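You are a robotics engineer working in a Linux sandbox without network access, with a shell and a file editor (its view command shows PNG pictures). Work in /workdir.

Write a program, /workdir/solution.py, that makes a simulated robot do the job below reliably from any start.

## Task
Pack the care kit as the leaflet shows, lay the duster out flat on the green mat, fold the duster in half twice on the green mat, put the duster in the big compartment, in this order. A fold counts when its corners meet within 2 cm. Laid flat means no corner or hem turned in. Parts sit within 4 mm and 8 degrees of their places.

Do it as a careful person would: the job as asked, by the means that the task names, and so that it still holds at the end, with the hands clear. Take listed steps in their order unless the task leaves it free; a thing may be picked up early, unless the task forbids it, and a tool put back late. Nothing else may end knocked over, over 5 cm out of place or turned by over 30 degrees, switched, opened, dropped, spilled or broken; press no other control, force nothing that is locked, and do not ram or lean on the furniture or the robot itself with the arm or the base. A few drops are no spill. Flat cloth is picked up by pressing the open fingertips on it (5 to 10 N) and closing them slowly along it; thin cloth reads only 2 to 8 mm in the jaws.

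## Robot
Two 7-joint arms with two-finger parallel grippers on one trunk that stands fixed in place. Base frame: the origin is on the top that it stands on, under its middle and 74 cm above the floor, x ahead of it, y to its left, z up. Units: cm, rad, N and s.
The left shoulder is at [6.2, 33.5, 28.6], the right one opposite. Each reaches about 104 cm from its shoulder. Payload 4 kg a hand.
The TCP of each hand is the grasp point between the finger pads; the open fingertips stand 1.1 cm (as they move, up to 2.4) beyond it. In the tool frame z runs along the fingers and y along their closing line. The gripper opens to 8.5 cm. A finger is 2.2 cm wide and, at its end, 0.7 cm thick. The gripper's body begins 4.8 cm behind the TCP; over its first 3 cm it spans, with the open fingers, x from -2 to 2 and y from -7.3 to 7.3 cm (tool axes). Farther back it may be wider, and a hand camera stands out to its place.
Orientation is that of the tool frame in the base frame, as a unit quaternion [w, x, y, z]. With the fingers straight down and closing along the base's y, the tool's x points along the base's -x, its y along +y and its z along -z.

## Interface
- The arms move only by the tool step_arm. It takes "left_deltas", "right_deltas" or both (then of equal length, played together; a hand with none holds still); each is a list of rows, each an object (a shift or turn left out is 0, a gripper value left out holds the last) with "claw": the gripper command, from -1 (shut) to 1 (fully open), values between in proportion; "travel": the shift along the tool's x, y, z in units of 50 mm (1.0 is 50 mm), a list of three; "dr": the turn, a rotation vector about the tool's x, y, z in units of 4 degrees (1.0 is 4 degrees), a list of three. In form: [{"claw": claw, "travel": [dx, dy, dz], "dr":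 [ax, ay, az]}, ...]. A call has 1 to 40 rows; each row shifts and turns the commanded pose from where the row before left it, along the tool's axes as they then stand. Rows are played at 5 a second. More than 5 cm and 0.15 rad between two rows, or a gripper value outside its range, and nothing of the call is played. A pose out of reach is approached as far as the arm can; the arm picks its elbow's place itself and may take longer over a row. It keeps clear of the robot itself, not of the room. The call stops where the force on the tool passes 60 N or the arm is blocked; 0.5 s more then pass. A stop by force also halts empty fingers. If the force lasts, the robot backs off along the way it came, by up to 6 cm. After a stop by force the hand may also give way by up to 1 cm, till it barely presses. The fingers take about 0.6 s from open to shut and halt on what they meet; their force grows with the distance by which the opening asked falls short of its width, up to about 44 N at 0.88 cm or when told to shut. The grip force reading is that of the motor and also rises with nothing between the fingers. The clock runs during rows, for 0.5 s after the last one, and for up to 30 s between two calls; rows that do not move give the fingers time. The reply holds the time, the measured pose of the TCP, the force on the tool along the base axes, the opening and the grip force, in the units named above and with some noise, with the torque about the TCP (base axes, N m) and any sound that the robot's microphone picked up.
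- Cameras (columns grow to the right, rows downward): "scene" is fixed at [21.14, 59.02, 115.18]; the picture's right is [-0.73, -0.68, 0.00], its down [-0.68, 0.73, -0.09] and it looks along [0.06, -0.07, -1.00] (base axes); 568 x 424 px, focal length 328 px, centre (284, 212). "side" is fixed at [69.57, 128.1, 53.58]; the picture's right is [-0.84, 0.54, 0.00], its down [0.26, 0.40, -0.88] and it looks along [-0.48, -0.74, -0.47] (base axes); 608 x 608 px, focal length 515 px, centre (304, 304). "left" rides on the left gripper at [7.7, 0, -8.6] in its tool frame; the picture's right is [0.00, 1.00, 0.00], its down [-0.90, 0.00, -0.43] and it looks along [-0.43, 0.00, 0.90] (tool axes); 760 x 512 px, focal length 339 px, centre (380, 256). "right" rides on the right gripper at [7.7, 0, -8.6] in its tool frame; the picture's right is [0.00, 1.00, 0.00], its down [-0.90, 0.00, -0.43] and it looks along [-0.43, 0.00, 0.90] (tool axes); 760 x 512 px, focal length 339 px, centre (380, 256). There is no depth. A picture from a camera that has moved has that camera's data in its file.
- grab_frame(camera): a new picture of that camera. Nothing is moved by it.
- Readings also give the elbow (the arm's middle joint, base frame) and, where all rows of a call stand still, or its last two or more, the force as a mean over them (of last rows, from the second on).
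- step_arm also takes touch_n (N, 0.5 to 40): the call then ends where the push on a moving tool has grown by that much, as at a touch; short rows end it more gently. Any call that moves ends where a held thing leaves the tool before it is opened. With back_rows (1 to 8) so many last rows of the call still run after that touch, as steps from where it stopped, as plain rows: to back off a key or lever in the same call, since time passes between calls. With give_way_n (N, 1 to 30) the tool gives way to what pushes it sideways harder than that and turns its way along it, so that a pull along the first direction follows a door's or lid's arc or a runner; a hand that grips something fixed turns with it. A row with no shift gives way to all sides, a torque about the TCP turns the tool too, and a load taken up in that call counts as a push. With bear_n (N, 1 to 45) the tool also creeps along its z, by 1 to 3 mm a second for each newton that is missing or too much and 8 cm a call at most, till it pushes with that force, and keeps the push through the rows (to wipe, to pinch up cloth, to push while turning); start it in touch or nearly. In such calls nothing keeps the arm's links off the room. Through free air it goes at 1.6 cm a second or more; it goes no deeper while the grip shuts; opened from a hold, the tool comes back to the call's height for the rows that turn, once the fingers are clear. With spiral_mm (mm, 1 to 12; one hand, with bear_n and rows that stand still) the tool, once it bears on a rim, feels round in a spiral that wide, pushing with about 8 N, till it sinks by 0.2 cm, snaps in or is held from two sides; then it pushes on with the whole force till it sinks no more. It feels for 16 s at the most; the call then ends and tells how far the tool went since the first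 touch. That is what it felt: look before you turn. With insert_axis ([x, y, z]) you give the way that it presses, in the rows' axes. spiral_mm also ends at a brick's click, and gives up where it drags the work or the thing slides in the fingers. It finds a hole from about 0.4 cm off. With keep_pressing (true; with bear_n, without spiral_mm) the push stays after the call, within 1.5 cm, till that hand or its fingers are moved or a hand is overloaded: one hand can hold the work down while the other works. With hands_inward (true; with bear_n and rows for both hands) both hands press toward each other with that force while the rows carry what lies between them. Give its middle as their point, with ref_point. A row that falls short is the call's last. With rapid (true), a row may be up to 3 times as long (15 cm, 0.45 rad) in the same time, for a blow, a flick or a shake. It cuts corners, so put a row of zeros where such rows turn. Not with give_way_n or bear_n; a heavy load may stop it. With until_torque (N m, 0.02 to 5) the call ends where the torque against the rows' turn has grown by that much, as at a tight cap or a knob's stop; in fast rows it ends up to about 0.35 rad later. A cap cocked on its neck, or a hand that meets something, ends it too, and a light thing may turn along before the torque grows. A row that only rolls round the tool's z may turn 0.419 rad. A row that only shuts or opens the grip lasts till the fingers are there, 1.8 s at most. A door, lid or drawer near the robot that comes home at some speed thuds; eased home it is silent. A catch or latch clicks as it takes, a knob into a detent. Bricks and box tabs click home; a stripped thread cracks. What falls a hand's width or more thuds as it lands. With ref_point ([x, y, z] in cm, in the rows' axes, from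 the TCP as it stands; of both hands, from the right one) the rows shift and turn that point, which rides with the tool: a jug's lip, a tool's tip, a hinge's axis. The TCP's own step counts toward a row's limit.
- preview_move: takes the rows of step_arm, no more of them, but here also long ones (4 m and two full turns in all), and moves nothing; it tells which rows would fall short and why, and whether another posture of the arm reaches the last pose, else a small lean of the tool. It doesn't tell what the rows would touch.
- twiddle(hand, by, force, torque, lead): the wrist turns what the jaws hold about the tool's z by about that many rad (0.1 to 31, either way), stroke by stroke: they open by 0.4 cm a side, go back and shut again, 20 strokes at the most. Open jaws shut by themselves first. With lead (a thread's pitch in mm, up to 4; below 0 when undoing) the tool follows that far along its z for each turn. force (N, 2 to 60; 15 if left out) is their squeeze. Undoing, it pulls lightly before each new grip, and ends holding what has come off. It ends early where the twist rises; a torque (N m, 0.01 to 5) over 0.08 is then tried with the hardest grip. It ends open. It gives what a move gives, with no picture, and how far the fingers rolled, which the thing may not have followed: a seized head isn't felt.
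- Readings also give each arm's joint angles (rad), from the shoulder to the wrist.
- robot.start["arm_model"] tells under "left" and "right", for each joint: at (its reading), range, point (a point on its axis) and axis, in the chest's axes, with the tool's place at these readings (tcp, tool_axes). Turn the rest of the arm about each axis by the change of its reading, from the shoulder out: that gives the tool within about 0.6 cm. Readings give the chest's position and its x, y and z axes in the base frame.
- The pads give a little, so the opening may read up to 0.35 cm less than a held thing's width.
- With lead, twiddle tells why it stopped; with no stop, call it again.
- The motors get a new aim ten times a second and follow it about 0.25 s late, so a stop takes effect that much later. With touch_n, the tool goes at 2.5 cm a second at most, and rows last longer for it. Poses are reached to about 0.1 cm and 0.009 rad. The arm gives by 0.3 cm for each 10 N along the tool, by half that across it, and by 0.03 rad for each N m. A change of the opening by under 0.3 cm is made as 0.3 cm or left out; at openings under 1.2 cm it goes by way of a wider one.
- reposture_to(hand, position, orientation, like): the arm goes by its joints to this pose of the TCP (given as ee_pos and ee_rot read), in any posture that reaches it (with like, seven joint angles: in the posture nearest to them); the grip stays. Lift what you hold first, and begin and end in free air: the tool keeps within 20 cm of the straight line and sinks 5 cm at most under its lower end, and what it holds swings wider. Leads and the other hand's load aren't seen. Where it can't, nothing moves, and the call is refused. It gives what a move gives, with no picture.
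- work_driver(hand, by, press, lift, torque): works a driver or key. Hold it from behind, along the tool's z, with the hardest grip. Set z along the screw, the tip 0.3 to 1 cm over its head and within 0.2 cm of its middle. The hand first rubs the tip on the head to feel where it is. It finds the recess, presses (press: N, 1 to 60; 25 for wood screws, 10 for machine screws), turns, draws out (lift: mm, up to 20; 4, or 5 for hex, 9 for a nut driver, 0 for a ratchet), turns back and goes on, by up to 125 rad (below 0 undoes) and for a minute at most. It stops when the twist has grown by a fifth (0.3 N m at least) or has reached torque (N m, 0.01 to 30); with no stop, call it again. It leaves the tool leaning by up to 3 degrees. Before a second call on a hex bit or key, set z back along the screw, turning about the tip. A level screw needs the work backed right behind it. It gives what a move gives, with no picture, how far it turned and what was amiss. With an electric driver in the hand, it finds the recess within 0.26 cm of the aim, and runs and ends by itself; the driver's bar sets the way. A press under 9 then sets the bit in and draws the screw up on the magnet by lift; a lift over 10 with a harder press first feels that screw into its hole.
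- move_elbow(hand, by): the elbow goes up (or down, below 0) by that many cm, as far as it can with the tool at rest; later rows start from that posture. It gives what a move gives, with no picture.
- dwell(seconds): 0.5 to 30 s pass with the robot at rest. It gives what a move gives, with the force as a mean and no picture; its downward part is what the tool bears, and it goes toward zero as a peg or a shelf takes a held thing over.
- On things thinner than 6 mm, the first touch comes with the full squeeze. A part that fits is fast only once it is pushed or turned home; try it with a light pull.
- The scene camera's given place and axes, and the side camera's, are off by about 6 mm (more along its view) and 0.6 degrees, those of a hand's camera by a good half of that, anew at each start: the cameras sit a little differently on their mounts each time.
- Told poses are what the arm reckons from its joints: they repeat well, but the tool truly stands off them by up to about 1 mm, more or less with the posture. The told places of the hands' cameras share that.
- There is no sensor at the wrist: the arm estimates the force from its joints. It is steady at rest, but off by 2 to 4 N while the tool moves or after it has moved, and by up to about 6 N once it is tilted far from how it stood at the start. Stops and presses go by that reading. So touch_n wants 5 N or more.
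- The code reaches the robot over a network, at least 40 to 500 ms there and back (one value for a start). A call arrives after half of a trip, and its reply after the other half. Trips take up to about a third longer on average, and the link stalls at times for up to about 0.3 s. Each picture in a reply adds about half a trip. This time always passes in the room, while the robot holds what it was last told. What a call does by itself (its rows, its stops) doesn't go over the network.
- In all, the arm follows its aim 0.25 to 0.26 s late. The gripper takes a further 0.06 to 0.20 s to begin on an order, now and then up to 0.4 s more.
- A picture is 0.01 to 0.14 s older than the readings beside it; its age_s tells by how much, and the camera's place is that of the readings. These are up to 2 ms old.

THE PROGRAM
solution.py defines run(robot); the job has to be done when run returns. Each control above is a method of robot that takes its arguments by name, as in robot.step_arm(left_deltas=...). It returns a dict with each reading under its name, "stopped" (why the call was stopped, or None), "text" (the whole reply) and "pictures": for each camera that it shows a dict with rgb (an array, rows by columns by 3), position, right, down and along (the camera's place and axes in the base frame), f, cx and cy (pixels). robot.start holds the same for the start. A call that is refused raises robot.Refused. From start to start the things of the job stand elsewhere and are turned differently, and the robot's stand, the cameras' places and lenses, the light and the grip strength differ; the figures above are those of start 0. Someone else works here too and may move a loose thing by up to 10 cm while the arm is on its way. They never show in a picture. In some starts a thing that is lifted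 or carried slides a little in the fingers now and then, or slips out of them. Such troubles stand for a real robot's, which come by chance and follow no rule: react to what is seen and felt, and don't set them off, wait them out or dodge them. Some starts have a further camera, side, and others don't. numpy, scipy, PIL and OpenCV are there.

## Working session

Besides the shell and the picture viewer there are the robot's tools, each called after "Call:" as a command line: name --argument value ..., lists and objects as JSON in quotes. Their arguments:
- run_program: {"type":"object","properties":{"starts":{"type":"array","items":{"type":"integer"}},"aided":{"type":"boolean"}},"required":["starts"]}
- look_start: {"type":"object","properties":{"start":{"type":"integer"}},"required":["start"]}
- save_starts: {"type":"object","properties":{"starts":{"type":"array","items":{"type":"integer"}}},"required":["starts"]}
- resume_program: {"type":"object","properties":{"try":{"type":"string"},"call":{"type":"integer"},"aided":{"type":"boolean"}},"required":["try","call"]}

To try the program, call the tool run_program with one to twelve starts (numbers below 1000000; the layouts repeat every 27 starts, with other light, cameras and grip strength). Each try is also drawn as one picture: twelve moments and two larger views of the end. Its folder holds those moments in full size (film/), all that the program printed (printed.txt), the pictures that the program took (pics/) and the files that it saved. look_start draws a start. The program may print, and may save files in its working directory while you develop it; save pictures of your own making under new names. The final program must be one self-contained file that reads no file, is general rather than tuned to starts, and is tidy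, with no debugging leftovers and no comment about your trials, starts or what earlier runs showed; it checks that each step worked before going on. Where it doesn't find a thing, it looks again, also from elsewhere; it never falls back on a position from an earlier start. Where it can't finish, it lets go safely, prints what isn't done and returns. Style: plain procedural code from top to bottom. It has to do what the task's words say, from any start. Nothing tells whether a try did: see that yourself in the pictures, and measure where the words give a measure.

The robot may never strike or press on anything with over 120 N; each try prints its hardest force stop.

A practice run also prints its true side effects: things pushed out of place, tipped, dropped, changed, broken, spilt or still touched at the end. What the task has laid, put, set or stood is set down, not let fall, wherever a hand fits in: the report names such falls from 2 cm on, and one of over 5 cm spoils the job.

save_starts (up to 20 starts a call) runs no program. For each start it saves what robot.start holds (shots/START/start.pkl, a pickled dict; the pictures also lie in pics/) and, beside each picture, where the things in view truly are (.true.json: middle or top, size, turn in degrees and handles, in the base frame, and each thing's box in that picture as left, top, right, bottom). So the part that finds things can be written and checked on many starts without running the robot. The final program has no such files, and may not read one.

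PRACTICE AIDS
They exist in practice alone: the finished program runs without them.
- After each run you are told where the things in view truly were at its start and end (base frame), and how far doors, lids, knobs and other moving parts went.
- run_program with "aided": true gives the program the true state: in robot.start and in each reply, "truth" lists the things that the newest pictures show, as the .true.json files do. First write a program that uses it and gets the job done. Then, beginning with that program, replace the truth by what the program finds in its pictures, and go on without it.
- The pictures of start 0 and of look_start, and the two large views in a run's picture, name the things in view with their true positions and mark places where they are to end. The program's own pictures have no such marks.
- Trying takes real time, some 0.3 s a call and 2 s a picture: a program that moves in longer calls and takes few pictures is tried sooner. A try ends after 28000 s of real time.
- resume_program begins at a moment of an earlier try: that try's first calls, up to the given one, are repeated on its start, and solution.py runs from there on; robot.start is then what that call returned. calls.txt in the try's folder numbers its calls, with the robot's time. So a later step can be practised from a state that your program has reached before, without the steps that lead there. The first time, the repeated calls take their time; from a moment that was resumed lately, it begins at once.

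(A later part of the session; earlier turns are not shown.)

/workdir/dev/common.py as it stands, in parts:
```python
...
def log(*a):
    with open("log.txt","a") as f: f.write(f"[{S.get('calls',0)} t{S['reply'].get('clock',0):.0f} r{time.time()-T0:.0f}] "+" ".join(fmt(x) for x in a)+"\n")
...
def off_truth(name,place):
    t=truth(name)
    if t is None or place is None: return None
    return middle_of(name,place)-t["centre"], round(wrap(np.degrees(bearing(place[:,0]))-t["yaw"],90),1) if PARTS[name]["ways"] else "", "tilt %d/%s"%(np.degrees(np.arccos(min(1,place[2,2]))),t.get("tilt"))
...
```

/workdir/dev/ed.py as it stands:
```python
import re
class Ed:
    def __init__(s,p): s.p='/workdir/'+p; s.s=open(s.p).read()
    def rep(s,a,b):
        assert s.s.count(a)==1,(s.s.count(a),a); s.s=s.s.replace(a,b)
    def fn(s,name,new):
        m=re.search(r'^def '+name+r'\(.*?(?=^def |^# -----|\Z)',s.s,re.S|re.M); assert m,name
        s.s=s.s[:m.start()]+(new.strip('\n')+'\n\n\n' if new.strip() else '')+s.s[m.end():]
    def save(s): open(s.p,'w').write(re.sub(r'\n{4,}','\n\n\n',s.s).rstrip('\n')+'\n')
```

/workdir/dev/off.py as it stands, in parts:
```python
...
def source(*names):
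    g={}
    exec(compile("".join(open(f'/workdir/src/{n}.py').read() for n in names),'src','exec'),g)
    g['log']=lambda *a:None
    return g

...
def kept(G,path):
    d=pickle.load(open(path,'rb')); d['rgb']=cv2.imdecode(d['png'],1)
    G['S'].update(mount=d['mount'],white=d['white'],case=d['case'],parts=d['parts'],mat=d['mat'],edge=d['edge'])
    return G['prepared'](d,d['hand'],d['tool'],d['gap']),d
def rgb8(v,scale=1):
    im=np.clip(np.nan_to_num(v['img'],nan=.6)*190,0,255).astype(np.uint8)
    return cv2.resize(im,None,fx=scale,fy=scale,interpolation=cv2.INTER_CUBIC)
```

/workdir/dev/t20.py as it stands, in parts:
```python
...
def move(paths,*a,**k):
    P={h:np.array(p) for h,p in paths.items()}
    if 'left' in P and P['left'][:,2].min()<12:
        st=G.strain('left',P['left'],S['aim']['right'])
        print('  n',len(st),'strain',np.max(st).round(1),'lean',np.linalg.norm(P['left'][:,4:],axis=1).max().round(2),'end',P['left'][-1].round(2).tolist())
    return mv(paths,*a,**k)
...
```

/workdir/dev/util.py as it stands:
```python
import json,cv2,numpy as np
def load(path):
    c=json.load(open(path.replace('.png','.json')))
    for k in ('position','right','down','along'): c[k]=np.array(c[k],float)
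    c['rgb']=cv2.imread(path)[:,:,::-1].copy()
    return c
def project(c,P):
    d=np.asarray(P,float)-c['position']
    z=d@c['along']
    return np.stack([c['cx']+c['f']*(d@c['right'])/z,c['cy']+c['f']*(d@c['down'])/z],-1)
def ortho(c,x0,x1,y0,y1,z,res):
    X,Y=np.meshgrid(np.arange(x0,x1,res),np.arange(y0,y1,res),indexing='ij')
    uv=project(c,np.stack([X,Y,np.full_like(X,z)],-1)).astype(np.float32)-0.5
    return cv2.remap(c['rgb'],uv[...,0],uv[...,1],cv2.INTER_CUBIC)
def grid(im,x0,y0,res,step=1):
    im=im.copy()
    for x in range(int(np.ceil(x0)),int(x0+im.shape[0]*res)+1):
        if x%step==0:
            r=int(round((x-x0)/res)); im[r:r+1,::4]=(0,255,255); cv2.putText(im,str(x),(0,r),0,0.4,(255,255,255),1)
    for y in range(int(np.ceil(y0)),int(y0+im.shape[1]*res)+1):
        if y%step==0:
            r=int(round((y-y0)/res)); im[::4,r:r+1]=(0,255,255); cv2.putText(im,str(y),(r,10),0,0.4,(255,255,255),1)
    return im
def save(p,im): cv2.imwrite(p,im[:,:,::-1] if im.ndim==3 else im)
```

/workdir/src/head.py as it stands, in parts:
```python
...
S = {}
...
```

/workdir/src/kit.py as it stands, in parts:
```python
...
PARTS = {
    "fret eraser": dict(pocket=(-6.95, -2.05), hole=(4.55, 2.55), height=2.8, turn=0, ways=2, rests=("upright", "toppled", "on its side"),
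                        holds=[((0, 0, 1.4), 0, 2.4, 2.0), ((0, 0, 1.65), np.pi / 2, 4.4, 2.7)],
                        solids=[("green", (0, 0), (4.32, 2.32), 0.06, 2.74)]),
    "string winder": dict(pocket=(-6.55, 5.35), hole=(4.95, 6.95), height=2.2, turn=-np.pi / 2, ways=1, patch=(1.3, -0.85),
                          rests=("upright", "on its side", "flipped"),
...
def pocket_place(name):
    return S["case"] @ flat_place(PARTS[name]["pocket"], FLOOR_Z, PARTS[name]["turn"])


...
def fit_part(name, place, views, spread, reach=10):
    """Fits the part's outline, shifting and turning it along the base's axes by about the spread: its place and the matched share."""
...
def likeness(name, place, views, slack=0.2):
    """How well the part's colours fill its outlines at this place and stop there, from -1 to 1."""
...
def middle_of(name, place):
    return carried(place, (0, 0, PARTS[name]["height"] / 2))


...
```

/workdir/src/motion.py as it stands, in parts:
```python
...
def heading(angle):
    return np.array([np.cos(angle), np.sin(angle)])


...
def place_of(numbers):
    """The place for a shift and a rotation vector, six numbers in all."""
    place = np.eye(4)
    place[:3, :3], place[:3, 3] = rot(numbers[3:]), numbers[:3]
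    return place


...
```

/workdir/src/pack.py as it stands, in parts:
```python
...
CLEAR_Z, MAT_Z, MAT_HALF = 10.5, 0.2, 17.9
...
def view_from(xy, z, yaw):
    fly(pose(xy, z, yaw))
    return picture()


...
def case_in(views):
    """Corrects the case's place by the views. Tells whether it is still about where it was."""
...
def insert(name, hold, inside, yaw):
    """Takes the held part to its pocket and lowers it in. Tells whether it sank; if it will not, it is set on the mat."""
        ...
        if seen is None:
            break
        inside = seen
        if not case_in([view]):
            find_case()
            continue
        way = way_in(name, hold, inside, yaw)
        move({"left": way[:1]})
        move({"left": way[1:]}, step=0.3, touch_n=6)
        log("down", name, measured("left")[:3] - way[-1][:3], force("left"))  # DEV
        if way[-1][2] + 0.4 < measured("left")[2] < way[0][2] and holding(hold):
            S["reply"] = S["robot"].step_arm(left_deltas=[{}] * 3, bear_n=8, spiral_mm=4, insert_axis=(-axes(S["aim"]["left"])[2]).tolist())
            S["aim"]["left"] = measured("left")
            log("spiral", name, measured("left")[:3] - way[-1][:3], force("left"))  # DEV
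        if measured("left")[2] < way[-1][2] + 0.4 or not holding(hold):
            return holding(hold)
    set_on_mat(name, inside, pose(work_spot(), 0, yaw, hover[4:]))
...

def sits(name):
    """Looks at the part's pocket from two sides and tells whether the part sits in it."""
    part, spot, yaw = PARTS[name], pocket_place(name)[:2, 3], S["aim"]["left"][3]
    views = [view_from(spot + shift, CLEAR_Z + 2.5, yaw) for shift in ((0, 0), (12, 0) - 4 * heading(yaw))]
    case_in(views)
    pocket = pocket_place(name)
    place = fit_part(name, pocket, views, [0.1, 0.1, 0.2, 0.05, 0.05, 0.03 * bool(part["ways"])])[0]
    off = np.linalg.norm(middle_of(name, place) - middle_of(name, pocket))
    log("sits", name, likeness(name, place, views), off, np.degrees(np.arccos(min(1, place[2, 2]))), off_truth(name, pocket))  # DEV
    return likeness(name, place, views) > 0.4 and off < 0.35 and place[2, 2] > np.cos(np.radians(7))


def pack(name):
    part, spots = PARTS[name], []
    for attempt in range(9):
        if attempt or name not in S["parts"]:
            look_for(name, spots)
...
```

```bash
cd /workdir && ls runs/063_start82 | head -80; grep -n "winder" runs/063_start*/log.txt | cut -c1-260; ls start0/pics
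```

```text
calls.txt
film
film.png
k001.pkl
k002.pkl
k003.pkl
k004.pkl
k005.pkl
k006.pkl
k007.pkl
k008.pkl
k009.pkl
k010.pkl
k011.pkl
k012.pkl
k013.pkl
k014.pkl
k015.pkl
k016.pkl
k017.pkl
k018.pkl
k019.pkl
k020.pkl
k021.pkl
k022.pkl
k023.pkl
k024.pkl
k025.pkl
k026.pkl
k027.pkl
k028.pkl
k029.pkl
k030.pkl
k031.pkl
k032.pkl
k033.pkl
k034.pkl
k035.pkl
k036.pkl
k037.pkl
k038.pkl
k039.pkl
k040.pkl
k041.pkl
k042.pkl
k043.pkl
k044.pkl
k045.pkl
k046.pkl
k047.pkl
k048.pkl
k049.pkl
k050.pkl
k051.pkl
k052.pkl
k053.pkl
k054.pkl
k055.pkl
k056.pkl
k057.pkl
k058.pkl
k059.pkl
k060.pkl
k061.pkl
k062.pkl
k063.pkl
k064.pkl
k065.pkl
k066.pkl
k067.pkl
k068.pkl
k069.pkl
k070.pkl
k071.pkl
k072.pkl
k073.pkl
log.txt
pics
printed.txt
solution.py
runs/063_start72/log.txt:7:[7 t13 r16] found string winder 0.81 [[-0.01 -0.14 -0.00] -0.10 tilt 0/0]
runs/063_start72/log.txt:37:[30 t64 r73] grasp string winder [0.52 [[1.57 -1.40 1.00] 1.57 3.60 2.00] [29.14 90.16 3.27 -3.32 -0.00 0.00] -3.14] 2.40
runs/063_start72/log.txt:39:[32 t67 r77] close look string winder 0.77 [[-0.04 -0.09 -0.00] 1.10 tilt 0/0]
runs/063_start72/log.txt:40:[32 t67 r77] grasp string winder [0.52 [[1.57 -1.40 1.00] 1.57 3.60 2.00] [29.13 90.18 3.27 -3.30 -0.00 0.00] -3.14] 2.47
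runs/063_start72/log.txt:43:[35 t76 r84] gripped string winder 3.59 27.30 [0.20 0.30 0.90]
runs/063_start72/log.txt:46:[38 t81 r93] hover string winder 0.53 0.54 [[-0.12 -0.09 0.04] -1.00 tilt 0/1] [[-0.04 -0.10 0.04] -0.80 tilt 0/1] [[0.07 -0.20 0.19] 0.90 tilt 2/1]
runs/063_start72/log.txt:51:[40 t84 r96] down string winder [-0.04 0.03 0.22] [0.50 0.20 -0.80]
runs/063_start72/log.txt:56:[47 t92 r106] sits string winder 0.79 0.66 12.01 [[-0.03 0.21 -0.60] -1.10 tilt 0/11]
runs/063_start72/log.txt:60:[53 t105 r121] cand string winder None 0.43 [[-0.53 -0.60 -1.20] -1.10 tilt 0/11]
runs/063_start72/log.txt:61:[53 t105 r122] cand string winder None 0.44 [[-0.51 -0.55 -1.20] -1.30 tilt 0/11]
runs/063_start72/log.txt:62:[53 t105 r122] cand string winder None 0.39 [[0.12 -0.59 -1.20] 11.10 tilt 0/11]
runs/063_start72/log.txt:63:[53 t105 r122] cand string winder None 0.46 [[-0.18 -0.27 -1.20] 5.50 tilt 0/11]
runs/063_start72/log.txt:64:[53 t105 r122] cand string winder None 0.50 [[0.13 -0.25 -1.20] -3.50 tilt 0/11]
runs/063_start72/log.txt:65:[53 t105 r122] cand string winder upright 0.82 [[-0.01 -0.09 0.17] -0.00 tilt 10/11]
runs/063_start72/log.txt:66:[53 t105 r122] cand string winder upright 0.83 [[-0.00 -0.09 0.17] -0.10 tilt 10/11]
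runs/063_start72/log.txt:67:[53 t105 r122] cand string winder upright 0.82 [[-0.01 -0.09 0.17] -0.00 tilt 10/11]
runs/063_start72/log.txt:68:[53 t105 r122] cand string winder upright 0.82 [[-0.02 -0.06 0.22] 0.40 tilt 8/11]
runs/063_start72/log.txt:69:[53 t105 r122] cand string winder upright 0.66 [[0.22 -0.16 0.03] -5.50 tilt 27/11]
runs/063_start72/log.txt:70:[53 t105 r122] cand string winder on its side 0.27 [[0.09 -0.19 1.02] -29.80 tilt 72/11]
runs/063_start72/log.txt:71:[53 t105 r122] cand string winder on its side 0.16 [[0.24 -0.66 1.84] 36.00 tilt 84/11]
runs/063_start72/log.txt:72:[53 t105 r122] cand string winder on its side 0.35 [[-0.58 0.32 1.91] -7.10 tilt 79/11]
runs/063_start72/log.txt:73:[53 t105 r122] cand string winder on its side 0.30 [[0.02 -0.21 0.90] -34.00 tilt 91/11]
runs/063_start72/log.txt:74:[53 t105 r122] cand string winder on its side 0.20 [[0.46 -0.57 2.57] 14.90 tilt 90/11]
runs/063_start72/log.txt:75:[53 t105 r123] cand string winder flipped 0.13 [[-1.97 -1.43 0.31] 5.20 tilt 153/11]
runs/063_start72/log.txt:76:[53 t105 r123] cand string winder flipped 0.21 [[-1.87 -2.09 0.68] -0.00 tilt 161/11]
runs/063_start72/log.txt:77:[53 t105 r123] cand string winder flipped 0.25 [[-1.74 -1.99 0.02] -1.70 tilt 144/11]
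runs/063_start72/log.txt:78:[53 t105 r123] cand string winder flipped 0.21 [[-1.56 -2.92 0.52] 37.30 tilt 138/11]
runs/063_start72/log.txt:79:[53 t105 r123] cand string winder flipped 0.23 [[-0.08 0.00 0.27] 30.70 tilt 130/11]
runs/063_start72/log.txt:80:[53 t105 r123] found string winder 0.83 [[-0.00 -0.09 0.17] -0.10 tilt 10/11]
runs/063_start72/log.txt:86:[53 t105 r123] grasp string winder [0.00 [[1.89 -1.40 1.00] 0 1.90 2.00] [15.74 75.40 5.00 -1.54 0.00 -0.00] -1.57] 2.19
runs/063_start72/log.txt:88:[55 t112 r130] close look string winder 0.75 [[-0.11 -0.08 0.17] 0.50 tilt 10/11]
runs/063_start72/log.txt:89:[55 t112 r130] grasp string winder [0.00 [[1.89 -1.40 1.00] 0 1.90 2.00] [15.65 75.39 5.00 -1.53 0.00 -0.00] -1.57] 2.25
runs/063_start72/log.txt:92:[58 t120 r137] gripped string winder 1.92 28.50 [0.40 0.20 0.60]
runs/063_start72/log.txt:94:[60 t121 r141] hover string winder 0.60 0.68 [[-0.03 -0.15 0.11] -0.10 tilt 0/4] [[-0.04 -0.06 0.11] 0.00 tilt 0/4] [[-0.04 -0.05 0.13] -0.60 tilt 2/4]
runs/063_start72/log.txt:98:[62 t125 r145] down string winder [0.01 -0.01 -0.03] [0.00 0.20 -1.40]
runs/063_start72/log.txt:103:[69 t133 r157] sits string winder 0.70 0.13 1.61 [[-0.05 -0.04 0.00] -0.00 tilt 0/0]
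runs/063_start81/log.txt:7:[7 t12 r15] found string winder 0.79 [[-0.01 -0.04 0.00] 0.40 tilt 0/0]
runs/063_start81/log.txt:39:[31 t59 r73] grasp string winder [0.16 [[1.89 -1.40 1.00] 0 1.90 2.00] [36.74 88.04 3.39 0.04 0.00 0.00] -1.57] 3.16
runs/063_start81/log.txt:41:[33 t66 r81] close look string winder 0.65 [[-0.03 -0.06 0.00] -0.90 tilt 0/0]
runs/063_start81/log.txt:42:[33 t66 r81] grasp string winder [0.16 [[1.89 -1.40 1.00] 0 1.90 2.00] [36.68 87.97 3.39 0.02 0.00 0.00] -1.57] 3.16
runs/063_start81/log.txt:45:[36 t73 r88] gripped string winder 1.93 20.50 [0.30 -0.50 1.50]
runs/063_start81/log.txt:48:[39 t79 r97] hover string winder 0.50 0.51 [[-0.08 0.02 0.01] -0.00 tilt 0/0] [[-0.04 -0.10 0.01] -0.50 tilt 0/0] [[-0.05 0.03 0.19] 0.60 tilt 5/0]
runs/063_start81/log.txt:52:[41 t83 r101] down string winder [-0.00 0.11 -0.08] [-0.80 0.10 -0.10]
runs/063_start81/log.txt:57:[48 t90 r111] sits string winder 0.67 0.17 1.56 [[0.00 -0.12 0.00] -0.10 tilt 0/0]
runs/063_start82/log.txt:7:[7 t14 r17] found string winder 0.77 [[0.13 0.03 0.00] 0.40 tilt 0/0]
runs/063_start82/log.txt:38:[30 t74 r97] grasp string winder [0.17 [[1.89 -1.40 1.00] 0 1.90 2.00] [22.48 87.69 3.39 0.13 0.00 0.00] -1.57] 2.43
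runs/063_start82/log.txt:40:[32 t81 r104] close look string winder 0.65 [[0.12 -0.02 0.00] -0.70 tilt 0/0]
runs/063_start82/log.txt:41:[32 t81 r104] grasp string winder [0.17 [[1.89 -1.40 1.00] 0 1.90 2.00] [22.45 87.59 3.39 0.11 0.00 0.00] -1.57] 2.40
runs/063_start82/log.txt:44:[35 t89 r110] gripped string winder 1.08 0.10 [0.40 0.60 1.40]
runs/063_start82/log.txt:49:[44 t103 r128] cand string winder None 0.82 [[0.14 0.09 0.00] 0.10 tilt 0/0]
runs/063_start82/log.txt:50:[44 t103 r128] cand string winder None 0.82 [[0.15 0.09 0.00] 0.10 tilt 0/0]
runs/063_start82/log.txt:51:[44 t103 r128] cand string winder None 0.82 [[0.14 0.09 0.00] 0.10 tilt 0/0]
runs/063_start82/log.txt:52:[44 t103 r128] cand string winder None 0.82 [[0.15 0.09 0.00] 0.10 tilt 0/0]
runs/063_start82/log.txt:53:[44 t103 r128] cand string winder None 0.82 [[0.15 0.09 0.00] 0.10 tilt 0/0]
runs/063_start82/log.txt:54:[44 t103 r128] cand string winder upright 0.77 [[0.14 0.08 0.01] 0.10 tilt 1/0]
runs/063_start82/log.txt:55:[44 t103 r128] cand string winder upright 0.77 [[0.14 0.08 0.02] 0.10 tilt 1/0]
runs/063_start82/log.txt:56:[44 t103 r128] cand string winder upright 0.77 [[0.14 0.08 0.02] 0.10 tilt 1/0]
runs/063_start82/log.txt:57:[44 t103 r128] cand string winder upright 0.77 [[0.14 0.08 0.01] 0.00 tilt 2/0]
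runs/063_start82/log.txt:58:[44 t103 r128] cand string winder upright 0.77 [[0.13 0.09 0.01] -0.40 tilt 0/0]
runs/063_start82/log.txt:59:[44 t103 r128] cand string winder on its side 0.35 [[0.58 -0.48 1.52] -10.50 tilt 74/0]
runs/063_start82/log.txt:60:[44 t103 r128] cand string winder on its side 0.43 [[0.23 0.11 0.16] -23.60 tilt 72/0]
runs/063_start82/log.txt:61:[44 t103 r128] cand string winder on its side 0.34 [[0.37 0.13 0.76] -26.60 tilt 67/0]
runs/063_start82/log.txt:62:[44 t103 r128] cand string winder on its side 0.41 [[0.48 -0.54 1.46] -5.00 tilt 66/0]
runs/063_start82/log.txt:63:[44 t103 r128] cand string winder on its side 0.19 [[0.80 0.23 1.47] 42.90 tilt 84/0]
runs/063_start82/log.txt:64:[44 t103 r128] cand string winder flipped 0.18 [[0.26 0.04 0.11] 27.80 tilt 165/0]
runs/063_start82/log.txt:65:[44 t103 r128] cand string winder flipped 0.18 [[2.69 -1.13 -0.45] -2.50 tilt 147/0]
runs/063_start82/log.txt:66:[44 t103 r128] cand string winder flipped 0.21 [[2.81 -0.94 0.62] -0.40 tilt 162/0]
runs/063_start82/log.txt:67:[44 t103 r129] cand string winder flipped 0.23 [[2.58 -0.99 -0.22] -6.90 tilt 151/0]
runs/063_start82/log.txt:68:[44 t103 r129] cand string winder flipped 0.25 [[2.62 -0.89 -0.08] -1.40 tilt 143/0]
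runs/063_start82/log.txt:69:[44 t103 r129] found string winder 0.82 [[0.15 0.09 0.00] 0.10 tilt 0/0]
runs/063_start82/log.txt:75:[44 t103 r129] grasp string winder [0.69 [[1.57 -1.40 1.00] 1.57 3.60 2.00] [32.09 89.88 3.27 -1.24 0.00 -0.00] -3.14] 2.97
runs/063_start82/log.txt:77:[46 t110 r136] close look string winder 0.86 [[0.11 0.03 0.00] 0.90 tilt 0/0]
runs/063_start82/log.txt:78:[46 t110 r136] grasp string winder [0.69 [[1.57 -1.40 1.00] 1.57 3.60 2.00] [32.06 89.84 3.27 -1.22 0.00 -0.00] -3.14] 2.96
runs/063_start82/log.txt:81:[49 t118 r144] gripped string winder 3.64 20.90 [0.30 0.70 1.20]
runs/063_start82/log.txt:84:[52 t125 r155] hover string winder 0.54 0.56 [[-0.04 -0.03 -0.04] -0.20 tilt 0/0] [[-0.00 0.16 -0.04] 0.60 tilt 0/0] [[0.04 0.14 0.02] 0.90 tilt 0/0]
runs/063_start82/log.txt:89:[54 t128 r159] down string winder [0.04 0.17 0.71] [1.10 -0.80 -1.30]
runs/063_start82/log.txt:90:[55 t135 r168] spiral string winder [0.15 -0.06 -0.26] [-0.80 -1.70 2.00]
runs/063_start82/log.txt:95:[62 t143 r179] sits string winder 0.57 0.09 2.33 [[-0.21 0.19 -0.60] -0.60 tilt 0/16]
runs/063_start83/log.txt:7:[7 t12 r14] found string winder 0.74 [[-0.08 -0.13 -0.00] 0.10 tilt 0/0]
runs/063_start83/log.txt:40:[32 t62 r75] grasp string winder [0.29 [[1.89 -1.40 1.00] 0 1.90 2.00] [34.50 97.42 3.39 -0.14 0.00 -0.00] -1.57] 1.31
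runs/063_start83/log.txt:42:[34 t67 r82] close look string winder 0.64 [[-0.01 -0.15 -0.00] -0.60 tilt 0/0]
runs/063_start83/log.txt:43:[34 t67 r82] grasp string winder [0.28 [[1.89 -1.40 1.00] 0 1.90 2.00] [34.55 97.38 3.39 -0.15 0.00 -0.00] -1.57] 1.33
runs/063_start83/log.txt:46:[37 t74 r87] gripped string winder 1.92 24.50 [-0.10 -1.00 0.60]
runs/063_start83/log.txt:49:[40 t80 r96] hover string winder 0.53 0.55 [[-0.14 -0.03 0.00] 0.30 tilt 0/0] [[-0.10 -0.11 0.00] -0.60 tilt 0/0] [[-0.12 -0.09 0.03] -1.30 tilt 0/0]
runs/063_start83/log.txt:53:[42 t84 r101] down string winder [0.03 0.06 -0.00] [0.60 -1.00 -0.10]
runs/063_start83/log.txt:58:[49 t91 r111] sits string winder 0.69 0.16 1.71 [[-0.13 -0.13 -0.00] 0.30 tilt 0/0]
runs/063_start88/log.txt:7:[7 t12 r17] found string winder 0.78 [[0.08 0.06 0.00] 0.10 tilt 0/0]
runs/063_start88/log.txt:49:[26 t47 r56] found string winder 0.84 [[0.10 0.04 -0.00] -0.40 tilt 0/0]
runs/063_start88/log.txt:75:[44 t76 r91] grasp string winder [0.04 [[1.89 -1.40 1.00] 0 1.90 2.00] [35.94 86.90 3.39 -2.00 -0.00 -0.00] -1.57] 5.96
runs/063_start88/log.txt:77:[46 t79 r95] close look string winder 0.80 [[0.06 0.05 -0.00] -0.80 tilt 0/0]
runs/063_start88/log.txt:78:[46 t79 r95] grasp string winder [0.04 [[1.89 -1.40 1.00] 0 1.90 2.00] [35.90 86.92 3.39 -2.00 -0.00 -0.00] -1.57] 6.03
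runs/063_start88/log.txt:81:[49 t87 r103] gripped string winder 1.87 32.60 [0.20 0.30 0.80]
runs/063_start88/log.txt:84:[52 t91 r111] hover string winder 0.40 0.53 [[-0.04 0.11 -0.00] -0.20 tilt 0/0] [[0.09 0.05 -0.00] -1.30 tilt 0/0] [[0.14 0.04 -0.05] -1.60 tilt 3/0]
runs/063_start88/log.txt:88:[54 t95 r116] down string winder [-0.07 0.05 0.08] [0.30 1.10 0.90]
runs/063_start88/log.txt:93:[61 t103 r126] sits string winder 0.75 0.23 2.04 [[0.09 0.05 0.00] -0.20 tilt 0/0]
runs/063_start89/log.txt:7:[7 t12 r15] found string winder 0.81 [[0.14 -0.03 -0.00] 0.30 tilt 0/0]
runs/063_start89/log.txt:39:[31 t55 r67] grasp string winder [0.17 [[1.89 -1.40 1.00] 0 1.90 2.00] [40.09 92.62 3.39 0.13 0.00 0.00] -1.57] 4.09
runs/063_start89/log.txt:41:[33 t61 r74] close look string winder 0.68 [[0.14 -0.14 -0.00] -0.60 tilt 0/0]
runs/063_start89/log.txt:42:[33 t61 r74] grasp string winder [0.17 [[1.89 -1.40 1.00] 0 1.90 2.00] [40.08 92.48 3.39 0.11 0.00 0.00] -1.57] 3.98
runs/063_start89/log.txt:45:[36 t68 r81] gripped string winder 1.92 26.80 [0.50 0.10 1.20]
runs/063_start89/log.txt:48:[39 t74 r89] hover string winder 0.44 0.57 [[0.02 -0.13 0.03] -0.10 tilt 0/0] [[0.11 -0.10 0.03] -1.00 tilt 0/0] [[0.06 0.04 0.28] 0.60 tilt 1/0]
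runs/063_start89/log.txt:53:[41 t76 r92] down string winder [-0.00 0.16 0.61] [-0.40 -0.60 2.70]
runs/063_start89/log.txt:54:[42 t81 r99] spiral string winder [0.15 0.11 -0.12] [-0.30 -1.30 1.80]
runs/063_start89/log.txt:59:[49 t88 r108] sits string winder 0.74 0.28 2.46 [[-0.04 -0.19 0.00] 0.20 tilt 0/0]
000_left.json
000_left.png
000_right.json
000_right.png
000_scene.json
000_scene.png
000_side.json
000_side.png
```

```bash
cd /workdir && cat > dev/t21.py <<'EOF'
import sys; sys.path.insert(0,'/workdir/dev')
import off,glob,pickle,numpy as np,cv2
G=off.source('head','motion','see','kit','pack','cloth'); S=G['S']
T=[]
for r,ks in (('063_start82',range(14,20)),('063_start72',range(9,15))):
    for k in ks:
        v,d=off.kept(G,f'/workdir/runs/{r}/k{k:03d}.pkl'); print(r,k,d['by'],d['truth']['string winder'])
        p=G['pocket_place']('string winder'); uv=G['project'](v,p[:3,3]+[0,0,1]).astype(int)
        im=cv2.copyMakeBorder(off.rgb8(v),200,200,200,200,0)[max(0,uv[1]+110):uv[1]+290,max(0,uv[0]+110):uv[0]+290]
        im=cv2.resize(im,(360,360),interpolation=cv2.INTER_CUBIC) if im.size else np.zeros((360,360,3),np.uint8)
        cv2.putText(im,f'{r[-2:]} {k} {d["by"][1]}',(5,15),0,0.5,(255,0,0),2); T.append(im[:,:,::-1])
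cv2.imwrite('/tmp/a.png',np.vstack([np.hstack(T[i:i+4]) for i in range(0,12,4)]))
EOF
python3 dev/t21.py | cut -c1-300; sed -n 82,96p runs/063_start82/log.txt | cut -c1-330
```

```text
063_start82 14 ['take', 'pack', 'pack_kit'] {'name': 'string winder', 'centre': [30.0, 90.6, 1.1], 'size': [6.8, 4.8, 2.2], 'yaw': -161.0, 'tilt': 0, 'foot_top_z': [0.0, 2.2]}
063_start82 15 ['insert', 'pack', 'pack_kit'] {'name': 'string winder', 'centre': [12.4, 77.8, 4.4], 'size': [6.8, 4.8, 2.2], 'yaw': 90.0, 'tilt': 0, 'foot_top_z': [3.3, 5.5]}
063_start82 16 ['view_from', 'sits', 'pack'] {'name': 'string winder', 'centre': [12.5, 77.4, 2.3], 'size': [6.8, 4.8, 2.2], 'yaw': 91.0, 'tilt': 16, 'foot_top_z': [0.6, 4.0]}
063_start82 17 ['view_from', 'sits', 'pack'] {'name': 'string winder', 'centre': [12.5, 77.4, 2.3], 'size': [6.8, 4.8, 2.2], 'yaw': 91.0, 'tilt': 16, 'foot_top_z': [0.6, 4.0]}
063_start82 18 ['take', 'pack', 'pack_kit'] {'name': 'string winder', 'centre': [12.5, 77.4, 2.3], 'size': [6.8, 4.8, 2.2], 'yaw': 91.0, 'tilt': 16, 'foot_top_z': [0.6, 4.0]}
063_start82 19 ['insert', 'pack', 'pack_kit'] {'name': 'string winder', 'centre': [12.5, 77.4, 2.3], 'size': [6.8, 4.8, 2.2], 'yaw': 91.0, 'tilt': 16, 'foot_top_z': [0.6, 4.0]}
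063_start72 9 ['view_from', 'sits', 'pack'] {'name': 'string winder', 'centre': [30.8, 91.6, 1.1], 'size': [6.8, 4.8, 2.2], 'yaw': 80.0, 'tilt': 0, 'foot_top_z': [0.0, 2.2]}
063_start72 10 ['take', 'pack', 'pack_kit'] {'name': 'string winder', 'centre': [30.8, 91.6, 1.1], 'size': [6.8, 4.8, 2.2], 'yaw': 80.0, 'tilt': 0, 'foot_top_z': [0.0, 2.2]}
063_start72 11 ['insert', 'pack', 'pack_kit'] {'name': 'string winder', 'centre': [17.2, 77.6, 4.4], 'size': [6.8, 4.8, 2.2], 'yaw': 91.0, 'tilt': 1, 'foot_top_z': [3.3, 5.6]}
063_start72 12 ['view_from', 'sits', 'pack'] {'name': 'string winder', 'centre': [17.1, 77.4, 2.3], 'size': [6.8, 4.8, 2.2], 'yaw': 91.0, 'tilt': 11, 'foot_top_z': [0.6, 4.0]}
063_start72 13 ['view_from', 'sits', 'pack'] {'name': 'string winder', 'centre': [17.1, 77.4, 2.3], 'size': [6.8, 4.8, 2.2], 'yaw': 91.0, 'tilt': 11, 'foot_top_z': [0.6, 4.0]}
063_start72 14 ['view_from', 'look_for', 'pack'] {'name': 'string winder', 'centre': [17.1, 77.4, 2.3], 'size': [6.8, 4.8, 2.2], 'yaw': 91.0, 'tilt': 11, 'foot_top_z': [0.6, 4.0]}
[50 t123 r150] move {left: [[10.75 76.15 10.28 -3.14 -0.00 -0.00] [0.04 0.07 -0.36 -0.01 -0.00 -0.00] [1.40 0.10 1.10] 3.60 [-1.48 0.56 -0.03 1.84 0.03 0.74 1.44] [7.40 55.50 64.08]]} None
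[51 t125 r154] move {left: [[10.75 76.15 6.58 -3.14 -0.00 -0.00] [0.08 0.06 -0.45 -0.01 0.00 -0.00] [0.70 0.40 1.30] 3.60 [-1.48 0.64 -0.03 1.87 0.03 0.64 1.44] [7.69 58.01 62.39]]} None
[52 t125 r155] hover string winder 0.54 0.56 [[-0.04 -0.03 -0.04] -0.20 tilt 0/0] [[-0.00 0.16 -0.04] 0.60 tilt 0/0] [[0.04 0.14 0.02] 0.90 tilt 0/0]
[52 t125 r155] case 0.76 [0.02 -0.01]
[53 t127 r157] move {left: [[10.71 76.03 5.36 -3.16 -0.00 -0.12] [0.04 0.11 -0.25 -0.01 0.01 0.01] [0.40 -1.20 3.10] 3.60 [-1.50 0.71 -0.05 1.76 0.02 0.78 1.47] [7.31 60.40 60.49]]} None
[54 t128 r159] move {left: [[10.71 75.97 4.28 -3.16 -0.00 -0.00] [0.04 0.17 0.71 -0.01 0.00 -0.12] [1.10 -0.80 -1.30] 3.60 [-1.50 0.72 -0.04 1.76 0.03 0.79 1.47] [7.39 60.60 60.30]]} stopped in row 3 (left hand): the force on the tool changed by as much as was asked; the commanded pose now lies on the row's line, as far along as
[54 t128 r159] SHORT {left: [[10.71 75.97 4.28 -3.16 -0.00 -0.00] [10.75 76.14 4.99 -3.17 -0.00 -0.12] [-1.50 0.72 -0.04 1.76 0.03 0.79 1.47]]} stopped in row 3 (left hand): the force on the tool changed by as much as was asked; the commanded pose now lies on the row's line, as far along as the tool got stopped in row 3 (left ha
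[54 t128 r159] down string winder [0.04 0.17 0.71] [1.10 -0.80 -1.30]
[55 t135 r168] spiral string winder [0.15 -0.06 -0.26] [-0.80 -1.70 2.00]
[57 t138 r172] move {left: [[10.69 76.12 13.00 -3.17 0.04 -0.05] [0.03 0.04 0.07 0.00 0.00 0.00] [0.90 -0.20 -1.10] 4.52 [-1.56 0.54 -0.09 1.76 -0.00 0.89 1.51] [5.72 54.49 64.81]]} None
[59 t140 r174] move {left: [[12.29 77.71 13.00 -3.17 0.00 0.00] [0.05 0.01 -0.07 0.00 0.00 -0.00] [0.10 -1.20 0.80] 8.52 [-1.48 0.54 -0.06 1.75 0.04 0.85 1.42] [7.50 54.61 64.72]]} None
[61 t143 r177] move {left: [[28.29 77.62 13.00 -3.17 0.00 0.00] [0.02 -0.02 -0.01 0.00 -0.00 0.00] [1.10 0.10 0.40] 8.52 [-1.15 0.63 -0.06 1.58 0.04 0.93 1.10] [15.71 55.71 62.71]]} None
[62 t143 r179] case 0.85 [0.02 -0.10]
[62 t143 r179] sits string winder 0.57 0.09 2.33 [[-0.21 0.19 -0.60] -0.60 tilt 0/16]
[62 t143 r179] grasp steel slide [0.00 [[0 0 3.00] 0 2.40 2.70] [12.10 92.85 5.37 -1.60 -0.00 -0.00] -1.57] 2.05
```

View /tmp/a.png

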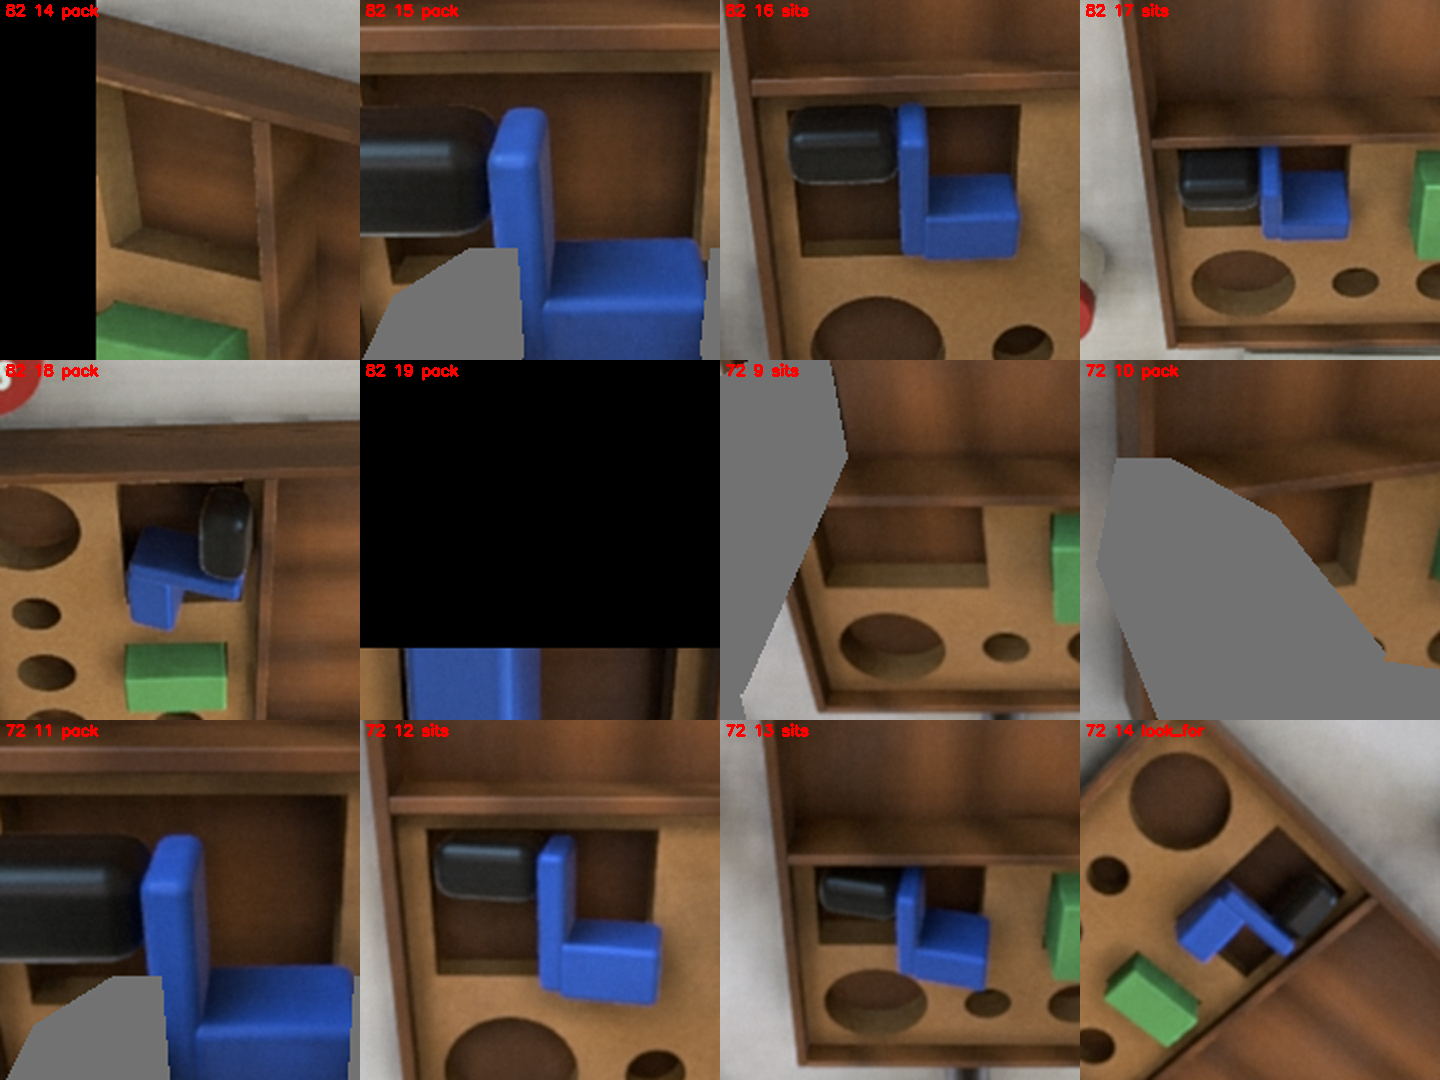

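```bash
cd /workdir && cat > dev/t22.py <<'EOF'
import sys; sys.path.insert(0,'/workdir/dev')
import off,glob,pickle,numpy as np,cv2,time
G=off.source('head','motion','see','kit','pack','cloth'); S=G['S']; globals().update({k:v for k,v in G.items() if callable(v) or k=='PARTS'})
for r in sorted(glob.glob('/workdir/runs/063_*')):
    F=sorted(glob.glob(r+'/k*.pkl'))[:45]; D=[pickle.load(open(f,'rb')) for f in F]
    for i in range(len(D)-2):
        if D[i]['by'][1]=='sits' and D[i+1]['by'][1]=='sits':
            v=[off.kept(G,F[k])[0] for k in (i,i+1)]; case_in(v)
            name='string winder'; p=pocket_place(name)
            if np.linalg.norm(D[i]['tool'][:2,3]-p[:2,3])>1: continue
            t0=time.time(); out=[]
            for a,b in ((0,0),(.25,0),(-.25,0),(0,.25),(0,-.25)):
                pl,sh=fit_part(name,p@place_of([0,0,.55*bool(a or b),a,b,0]),v,[.2,.2,.3,.1,.1,.03])
                out.append('%.2f/%.2f t%2.0f z%.1f'%(sh,likeness(name,pl,v),np.degrees(np.arccos(min(1,pl[2,2]))),middle_of(name,pl)[2]-1.7))
            print(r[-2:],i,D[i]['truth'][name]['tilt'],' | '.join(out),round(time.time()-t0,1))
EOF
python3 dev/t22.py
```

```text
72 11 11 0.65/0.79 t12 z0.6 | 0.63/0.78 t12 z0.6 | 0.63/0.78 t12 z0.6 | 0.52/0.69 t12 z0.9 | 0.62/0.78 t12 z0.6 0.2
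72 18 0 0.49/0.70 t 2 z0.1 | 0.34/0.72 t19 z0.5 | 0.45/0.69 t 3 z0.1 | 0.50/0.71 t 2 z0.1 | 0.50/0.71 t 2 z0.1 0.2
81 11 0 0.54/0.67 t 2 z0.2 | 0.42/0.71 t18 z0.5 | 0.48/0.65 t 5 z0.2 | 0.51/0.67 t 2 z0.2 | 0.56/0.66 t 2 z0.2 0.2
82 15 16 0.48/0.59 t 3 z0.1 | 0.58/0.74 t16 z0.5 | 0.81/0.91 t17 z0.6 | 0.79/0.89 t15 z0.6 | 0.84/0.93 t18 z0.6 0.2
83 11 0 0.53/0.69 t 2 z0.1 | 0.44/0.71 t20 z0.5 | 0.51/0.67 t 3 z0.0 | 0.54/0.69 t 2 z0.1 | 0.53/0.68 t 2 z0.1 0.2
88 15 0 0.54/0.75 t 2 z0.2 | 0.45/0.77 t16 z0.6 | 0.53/0.68 t12 z0.2 | 0.51/0.75 t 2 z0.2 | 0.55/0.75 t 2 z0.2 0.2
89 11 0 0.58/0.74 t 3 z0.2 | 0.55/0.76 t11 z0.2 | 0.51/0.73 t 3 z0.2 | 0.55/0.74 t 2 z0.2 | 0.57/0.75 t 5 z0.2 0.2
```

```bash
cd /workdir && cat > /tmp/p.py <<'EOF'
import sys; sys.path.insert(0,'/workdir/dev')
from ed import Ed
e=Ed('src/pack.py')
e.fn('sits','''
def sits(name):
    """Looks at the part's pocket from two sides and tells whether the part sits in it, rather than on its rim."""
    part, spot = PARTS[name], pocket_place(name)[:2, 3]
    views = [view_from(spot, CLEAR_Z + 2.5, S["aim"]["left"][3]), view_from(spot + (12, 4), CLEAR_Z + 2.5, -np.pi / 2)]
    case_in(views)
    pocket, turn = pocket_place(name), 0.03 * bool(part["ways"])
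    place, share = fit_part(name, pocket, views, [0.1, 0.1, 0.2, 0.05, 0.05, turn])
    for tilt in 0.25 * heading(np.arange(4) * np.pi / 2).T if part["ways"] else ():
        tilted, better = fit_part(name, pocket @ place_of([0, 0, 0.55, *tilt, 0]), views, [0.2, 0.2, 0.3, 0.1, 0.1, turn])
        if better > share + 0.08:
            place, share = tilted, better
    off = np.linalg.norm(middle_of(name, place) - middle_of(name, pocket))
    log("sits", name, share, likeness(name, place, views), off, np.degrees(np.arccos(min(1, place[2, 2]))), off_truth(name, pocket))  # DEV
    return likeness(name, place, views) > 0.4 and off < 0.35 and place[2, 2] > np.cos(np.radians(7))
''')
e.rep('move({"left": way[1:]}, step=0.3, touch_n=6)','move({"left": way[1:]}, step=0.3, touch_n=9)')
e.save()
EOF
python3 /tmp/p.py; grep -h "down \|spiral" runs/063_*/log.txt | cut -c1-150; grep -n "" runs/063_start88/calls.txt | sed -n 328,434p | grep -i -v "grab_frame" | cut -c1-160 | head -5; grep -n -i "force\|60" runs/063_start88/calls.txt | head
```

```text
[23 t56 r62] down fret eraser [-0.03 -0.02 -0.13] [0.00 -1.10 3.90]
[40 t84 r96] down string winder [-0.04 0.03 0.22] [0.50 0.20 -0.80]
[62 t125 r145] down string winder [0.01 -0.01 -0.03] [0.00 0.20 -1.40]
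[80 t154 r180] down steel slide [0.07 0.05 0.04] [0.30 -0.70 2.60]
[97 t179 r209] down pick tin [-0.01 -0.00 -0.11] [-1.50 0.80 0.00]
[114 t205 r243] down cleaner bottle [-0.00 -0.01 0.06] [0.10 1.70 0.80]
[131 t234 r283] down lemon oil bottle [0.08 0.00 0.06] [-0.90 0.40 1.80]
[148 t261 r324] down string wax stick [0.11 -0.07 0.05] [0.50 0.50 0.30]
[23 t45 r54] down fret eraser [0.21 0.02 0.89] [-0.50 -0.30 1.10]
[24 t51 r63] spiral fret eraser [-0.18 -0.14 -0.19] [-0.40 0.10 1.40]
[41 t83 r101] down string winder [-0.00 0.11 -0.08] [-0.80 0.10 -0.10]
[59 t110 r135] down steel slide [0.07 -0.08 0.06] [0.50 0.30 1.60]
[76 t137 r168] down pick tin [0.02 -0.06 -0.02] [-0.80 1.30 0.90]
[93 t161 r196] down cleaner bottle [0.05 -0.04 0.06] [-0.80 0.00 1.40]
[110 t188 r231] down lemon oil bottle [0.06 -0.07 0.17] [-1.30 1.60 2.40]
[127 t213 r270] down string wax stick [0.08 -0.06 0.06] [0.40 1.40 1.00]
[22 t48 r57] down fret eraser [0.03 -0.00 1.18] [0.40 -0.50 -0.40]
[23 t66 r86] spiral fret eraser [-0.01 0.03 0.02] [0.80 -3.90 9.50]
[54 t128 r159] down string winder [0.04 0.17 0.71] [1.10 -0.80 -1.30]
[55 t135 r168] spiral string winder [0.15 -0.06 -0.26] [-0.80 -1.70 2.00]
[72 t164 r205] down steel slide [0.05 0.01 0.02] [0.90 -0.60 4.50]
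[89 t190 r239] down pick tin [0.03 -0.00 -0.06] [0.90 0.30 1.20]
[106 t218 r279] down cleaner bottle [0.07 -0.09 0.06] [0.20 -2.00 2.80]
[123 t250 r325] down lemon oil bottle [0.03 -0.06 0.29] [-0.60 0.00 3.10]
[140 t279 r372] down string wax stick [-0.01 0.03 0.17] [0.20 -1.00 5.70]
[23 t46 r54] down fret eraser [-0.14 -0.08 1.06] [0.30 -1.90 0.50]
[24 t53 r65] spiral fret eraser [0.29 0.03 -0.12] [-0.40 -0.90 1.80]
[42 t84 r101] down string winder [0.03 0.06 -0.00] [0.60 -1.00 -0.10]
[59 t110 r136] down steel slide [-0.00 0.08 1.26] [0.00 -0.90 2.80]
[60 t115 r146] spiral steel slide [0.11 -0.23 0.03] [0.30 -1.30 0.30]
[77 t137 r176] down pick tin [-0.00 -0.03 -0.02] [0.50 -0.90 1.10]
[94 t162 r206] down cleaner bottle [-0.01 -0.12 0.05] [-0.20 -0.10 -0.20]
[111 t188 r240] down lemon oil bottle [-0.05 -0.04 0.19] [0.80 -1.30 1.70]
[128 t213 r278] down string wax stick [0.09 -0.03 0.29] [-1.10 0.10 2.70]
[37 t69 r82] down fret eraser [-0.05 0.04 0.01] [0.30 0.90 0.00]
[54 t95 r116] down string winder [-0.07 0.05 0.08] [0.30 1.10 0.90]
[71 t120 r149] down steel slide [-0.07 0.05 1.24] [0.60 0.00 0.80]
[72 t125 r159] spiral steel slide [-0.04 -0.18 0.04] [0.10 -0.70 0.40]
[89 t149 r189] down pick tin [-0.01 -0.02 -0.09] [0.60 -0.50 -0.10]
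[106 t174 r222] down cleaner bottle [0.03 -0.02 0.02] [-0.50 -0.40 0.90]
[123 t201 r258] down lemon oil bottle [0.06 -0.04 0.05] [0.10 -0.10 2.50]
[140 t226 r300] down string wax stick [0.13 -0.05 1.12] [-0.20 0.30 0.50]
[141 t229 r305] spiral string wax stick [0.06 -0.09 0.05] [0.10 0.50 0.60]
[23 t43 r50] down fret eraser [-0.24 -0.21 1.00] [0.00 -0.30 0.50]
[24 t49 r58] spiral fret eraser [0.07 -0.19 -0.18] [0.20 1.10 1.00]
[41 t76 r92] down string winder [-0.00 0.16 0.61] [-0.40 -0.60 2.70]
[42 t81 r99] spiral string winder [0.15 0.11 -0.12] [-0.30 -1.30 1.80]
[60 t108 r136] down steel slide [-0.07 0.04 1.19] [0.70 -0.40 1.40]
[61 t115 r147] spiral steel slide [-0.32 -0.05 0.05] [0.10 -0.40 0.90]
[78 t138 r178] down pick tin [0.08 0.05 0.04] [-0.10 0.30 1.00]
[95 t160 r209] down cleaner bottle [0.04 0.01 0.05] [-0.30 -0.20 2.30]
[112 t186 r244] down lemon oil bottle [0.11 0.04 0.15] [0.80 -1.10 3.10]
[129 t210 r279] down string wax stick [0.07 -0.03 1.09] [0.60 0.20 0.60]
[130 t227 r328] spiral string wax stick [-0.19 0.08 0.06] [6.00 -1.80 7.70]
328:328 685.5 s reposture_to
329:329 688.8 s step_arm
330:330 691.8 s step_arm
331:331 693.1 s step_arm
332:332 694.8 s step_arm
31:31 60.3 s step_arm
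60:60 103.2 s step_arm
160:160 257.4 s step_arm
237:237 460.7 s step_arm
238:238 460.9 s grab_frame
260:260 520.4 s reposture_to
294:294 602.6 s step_arm
295:295 603.9 s step_arm
296:296 605.3 s step_arm
360:360 754.2 s grab_frame
```

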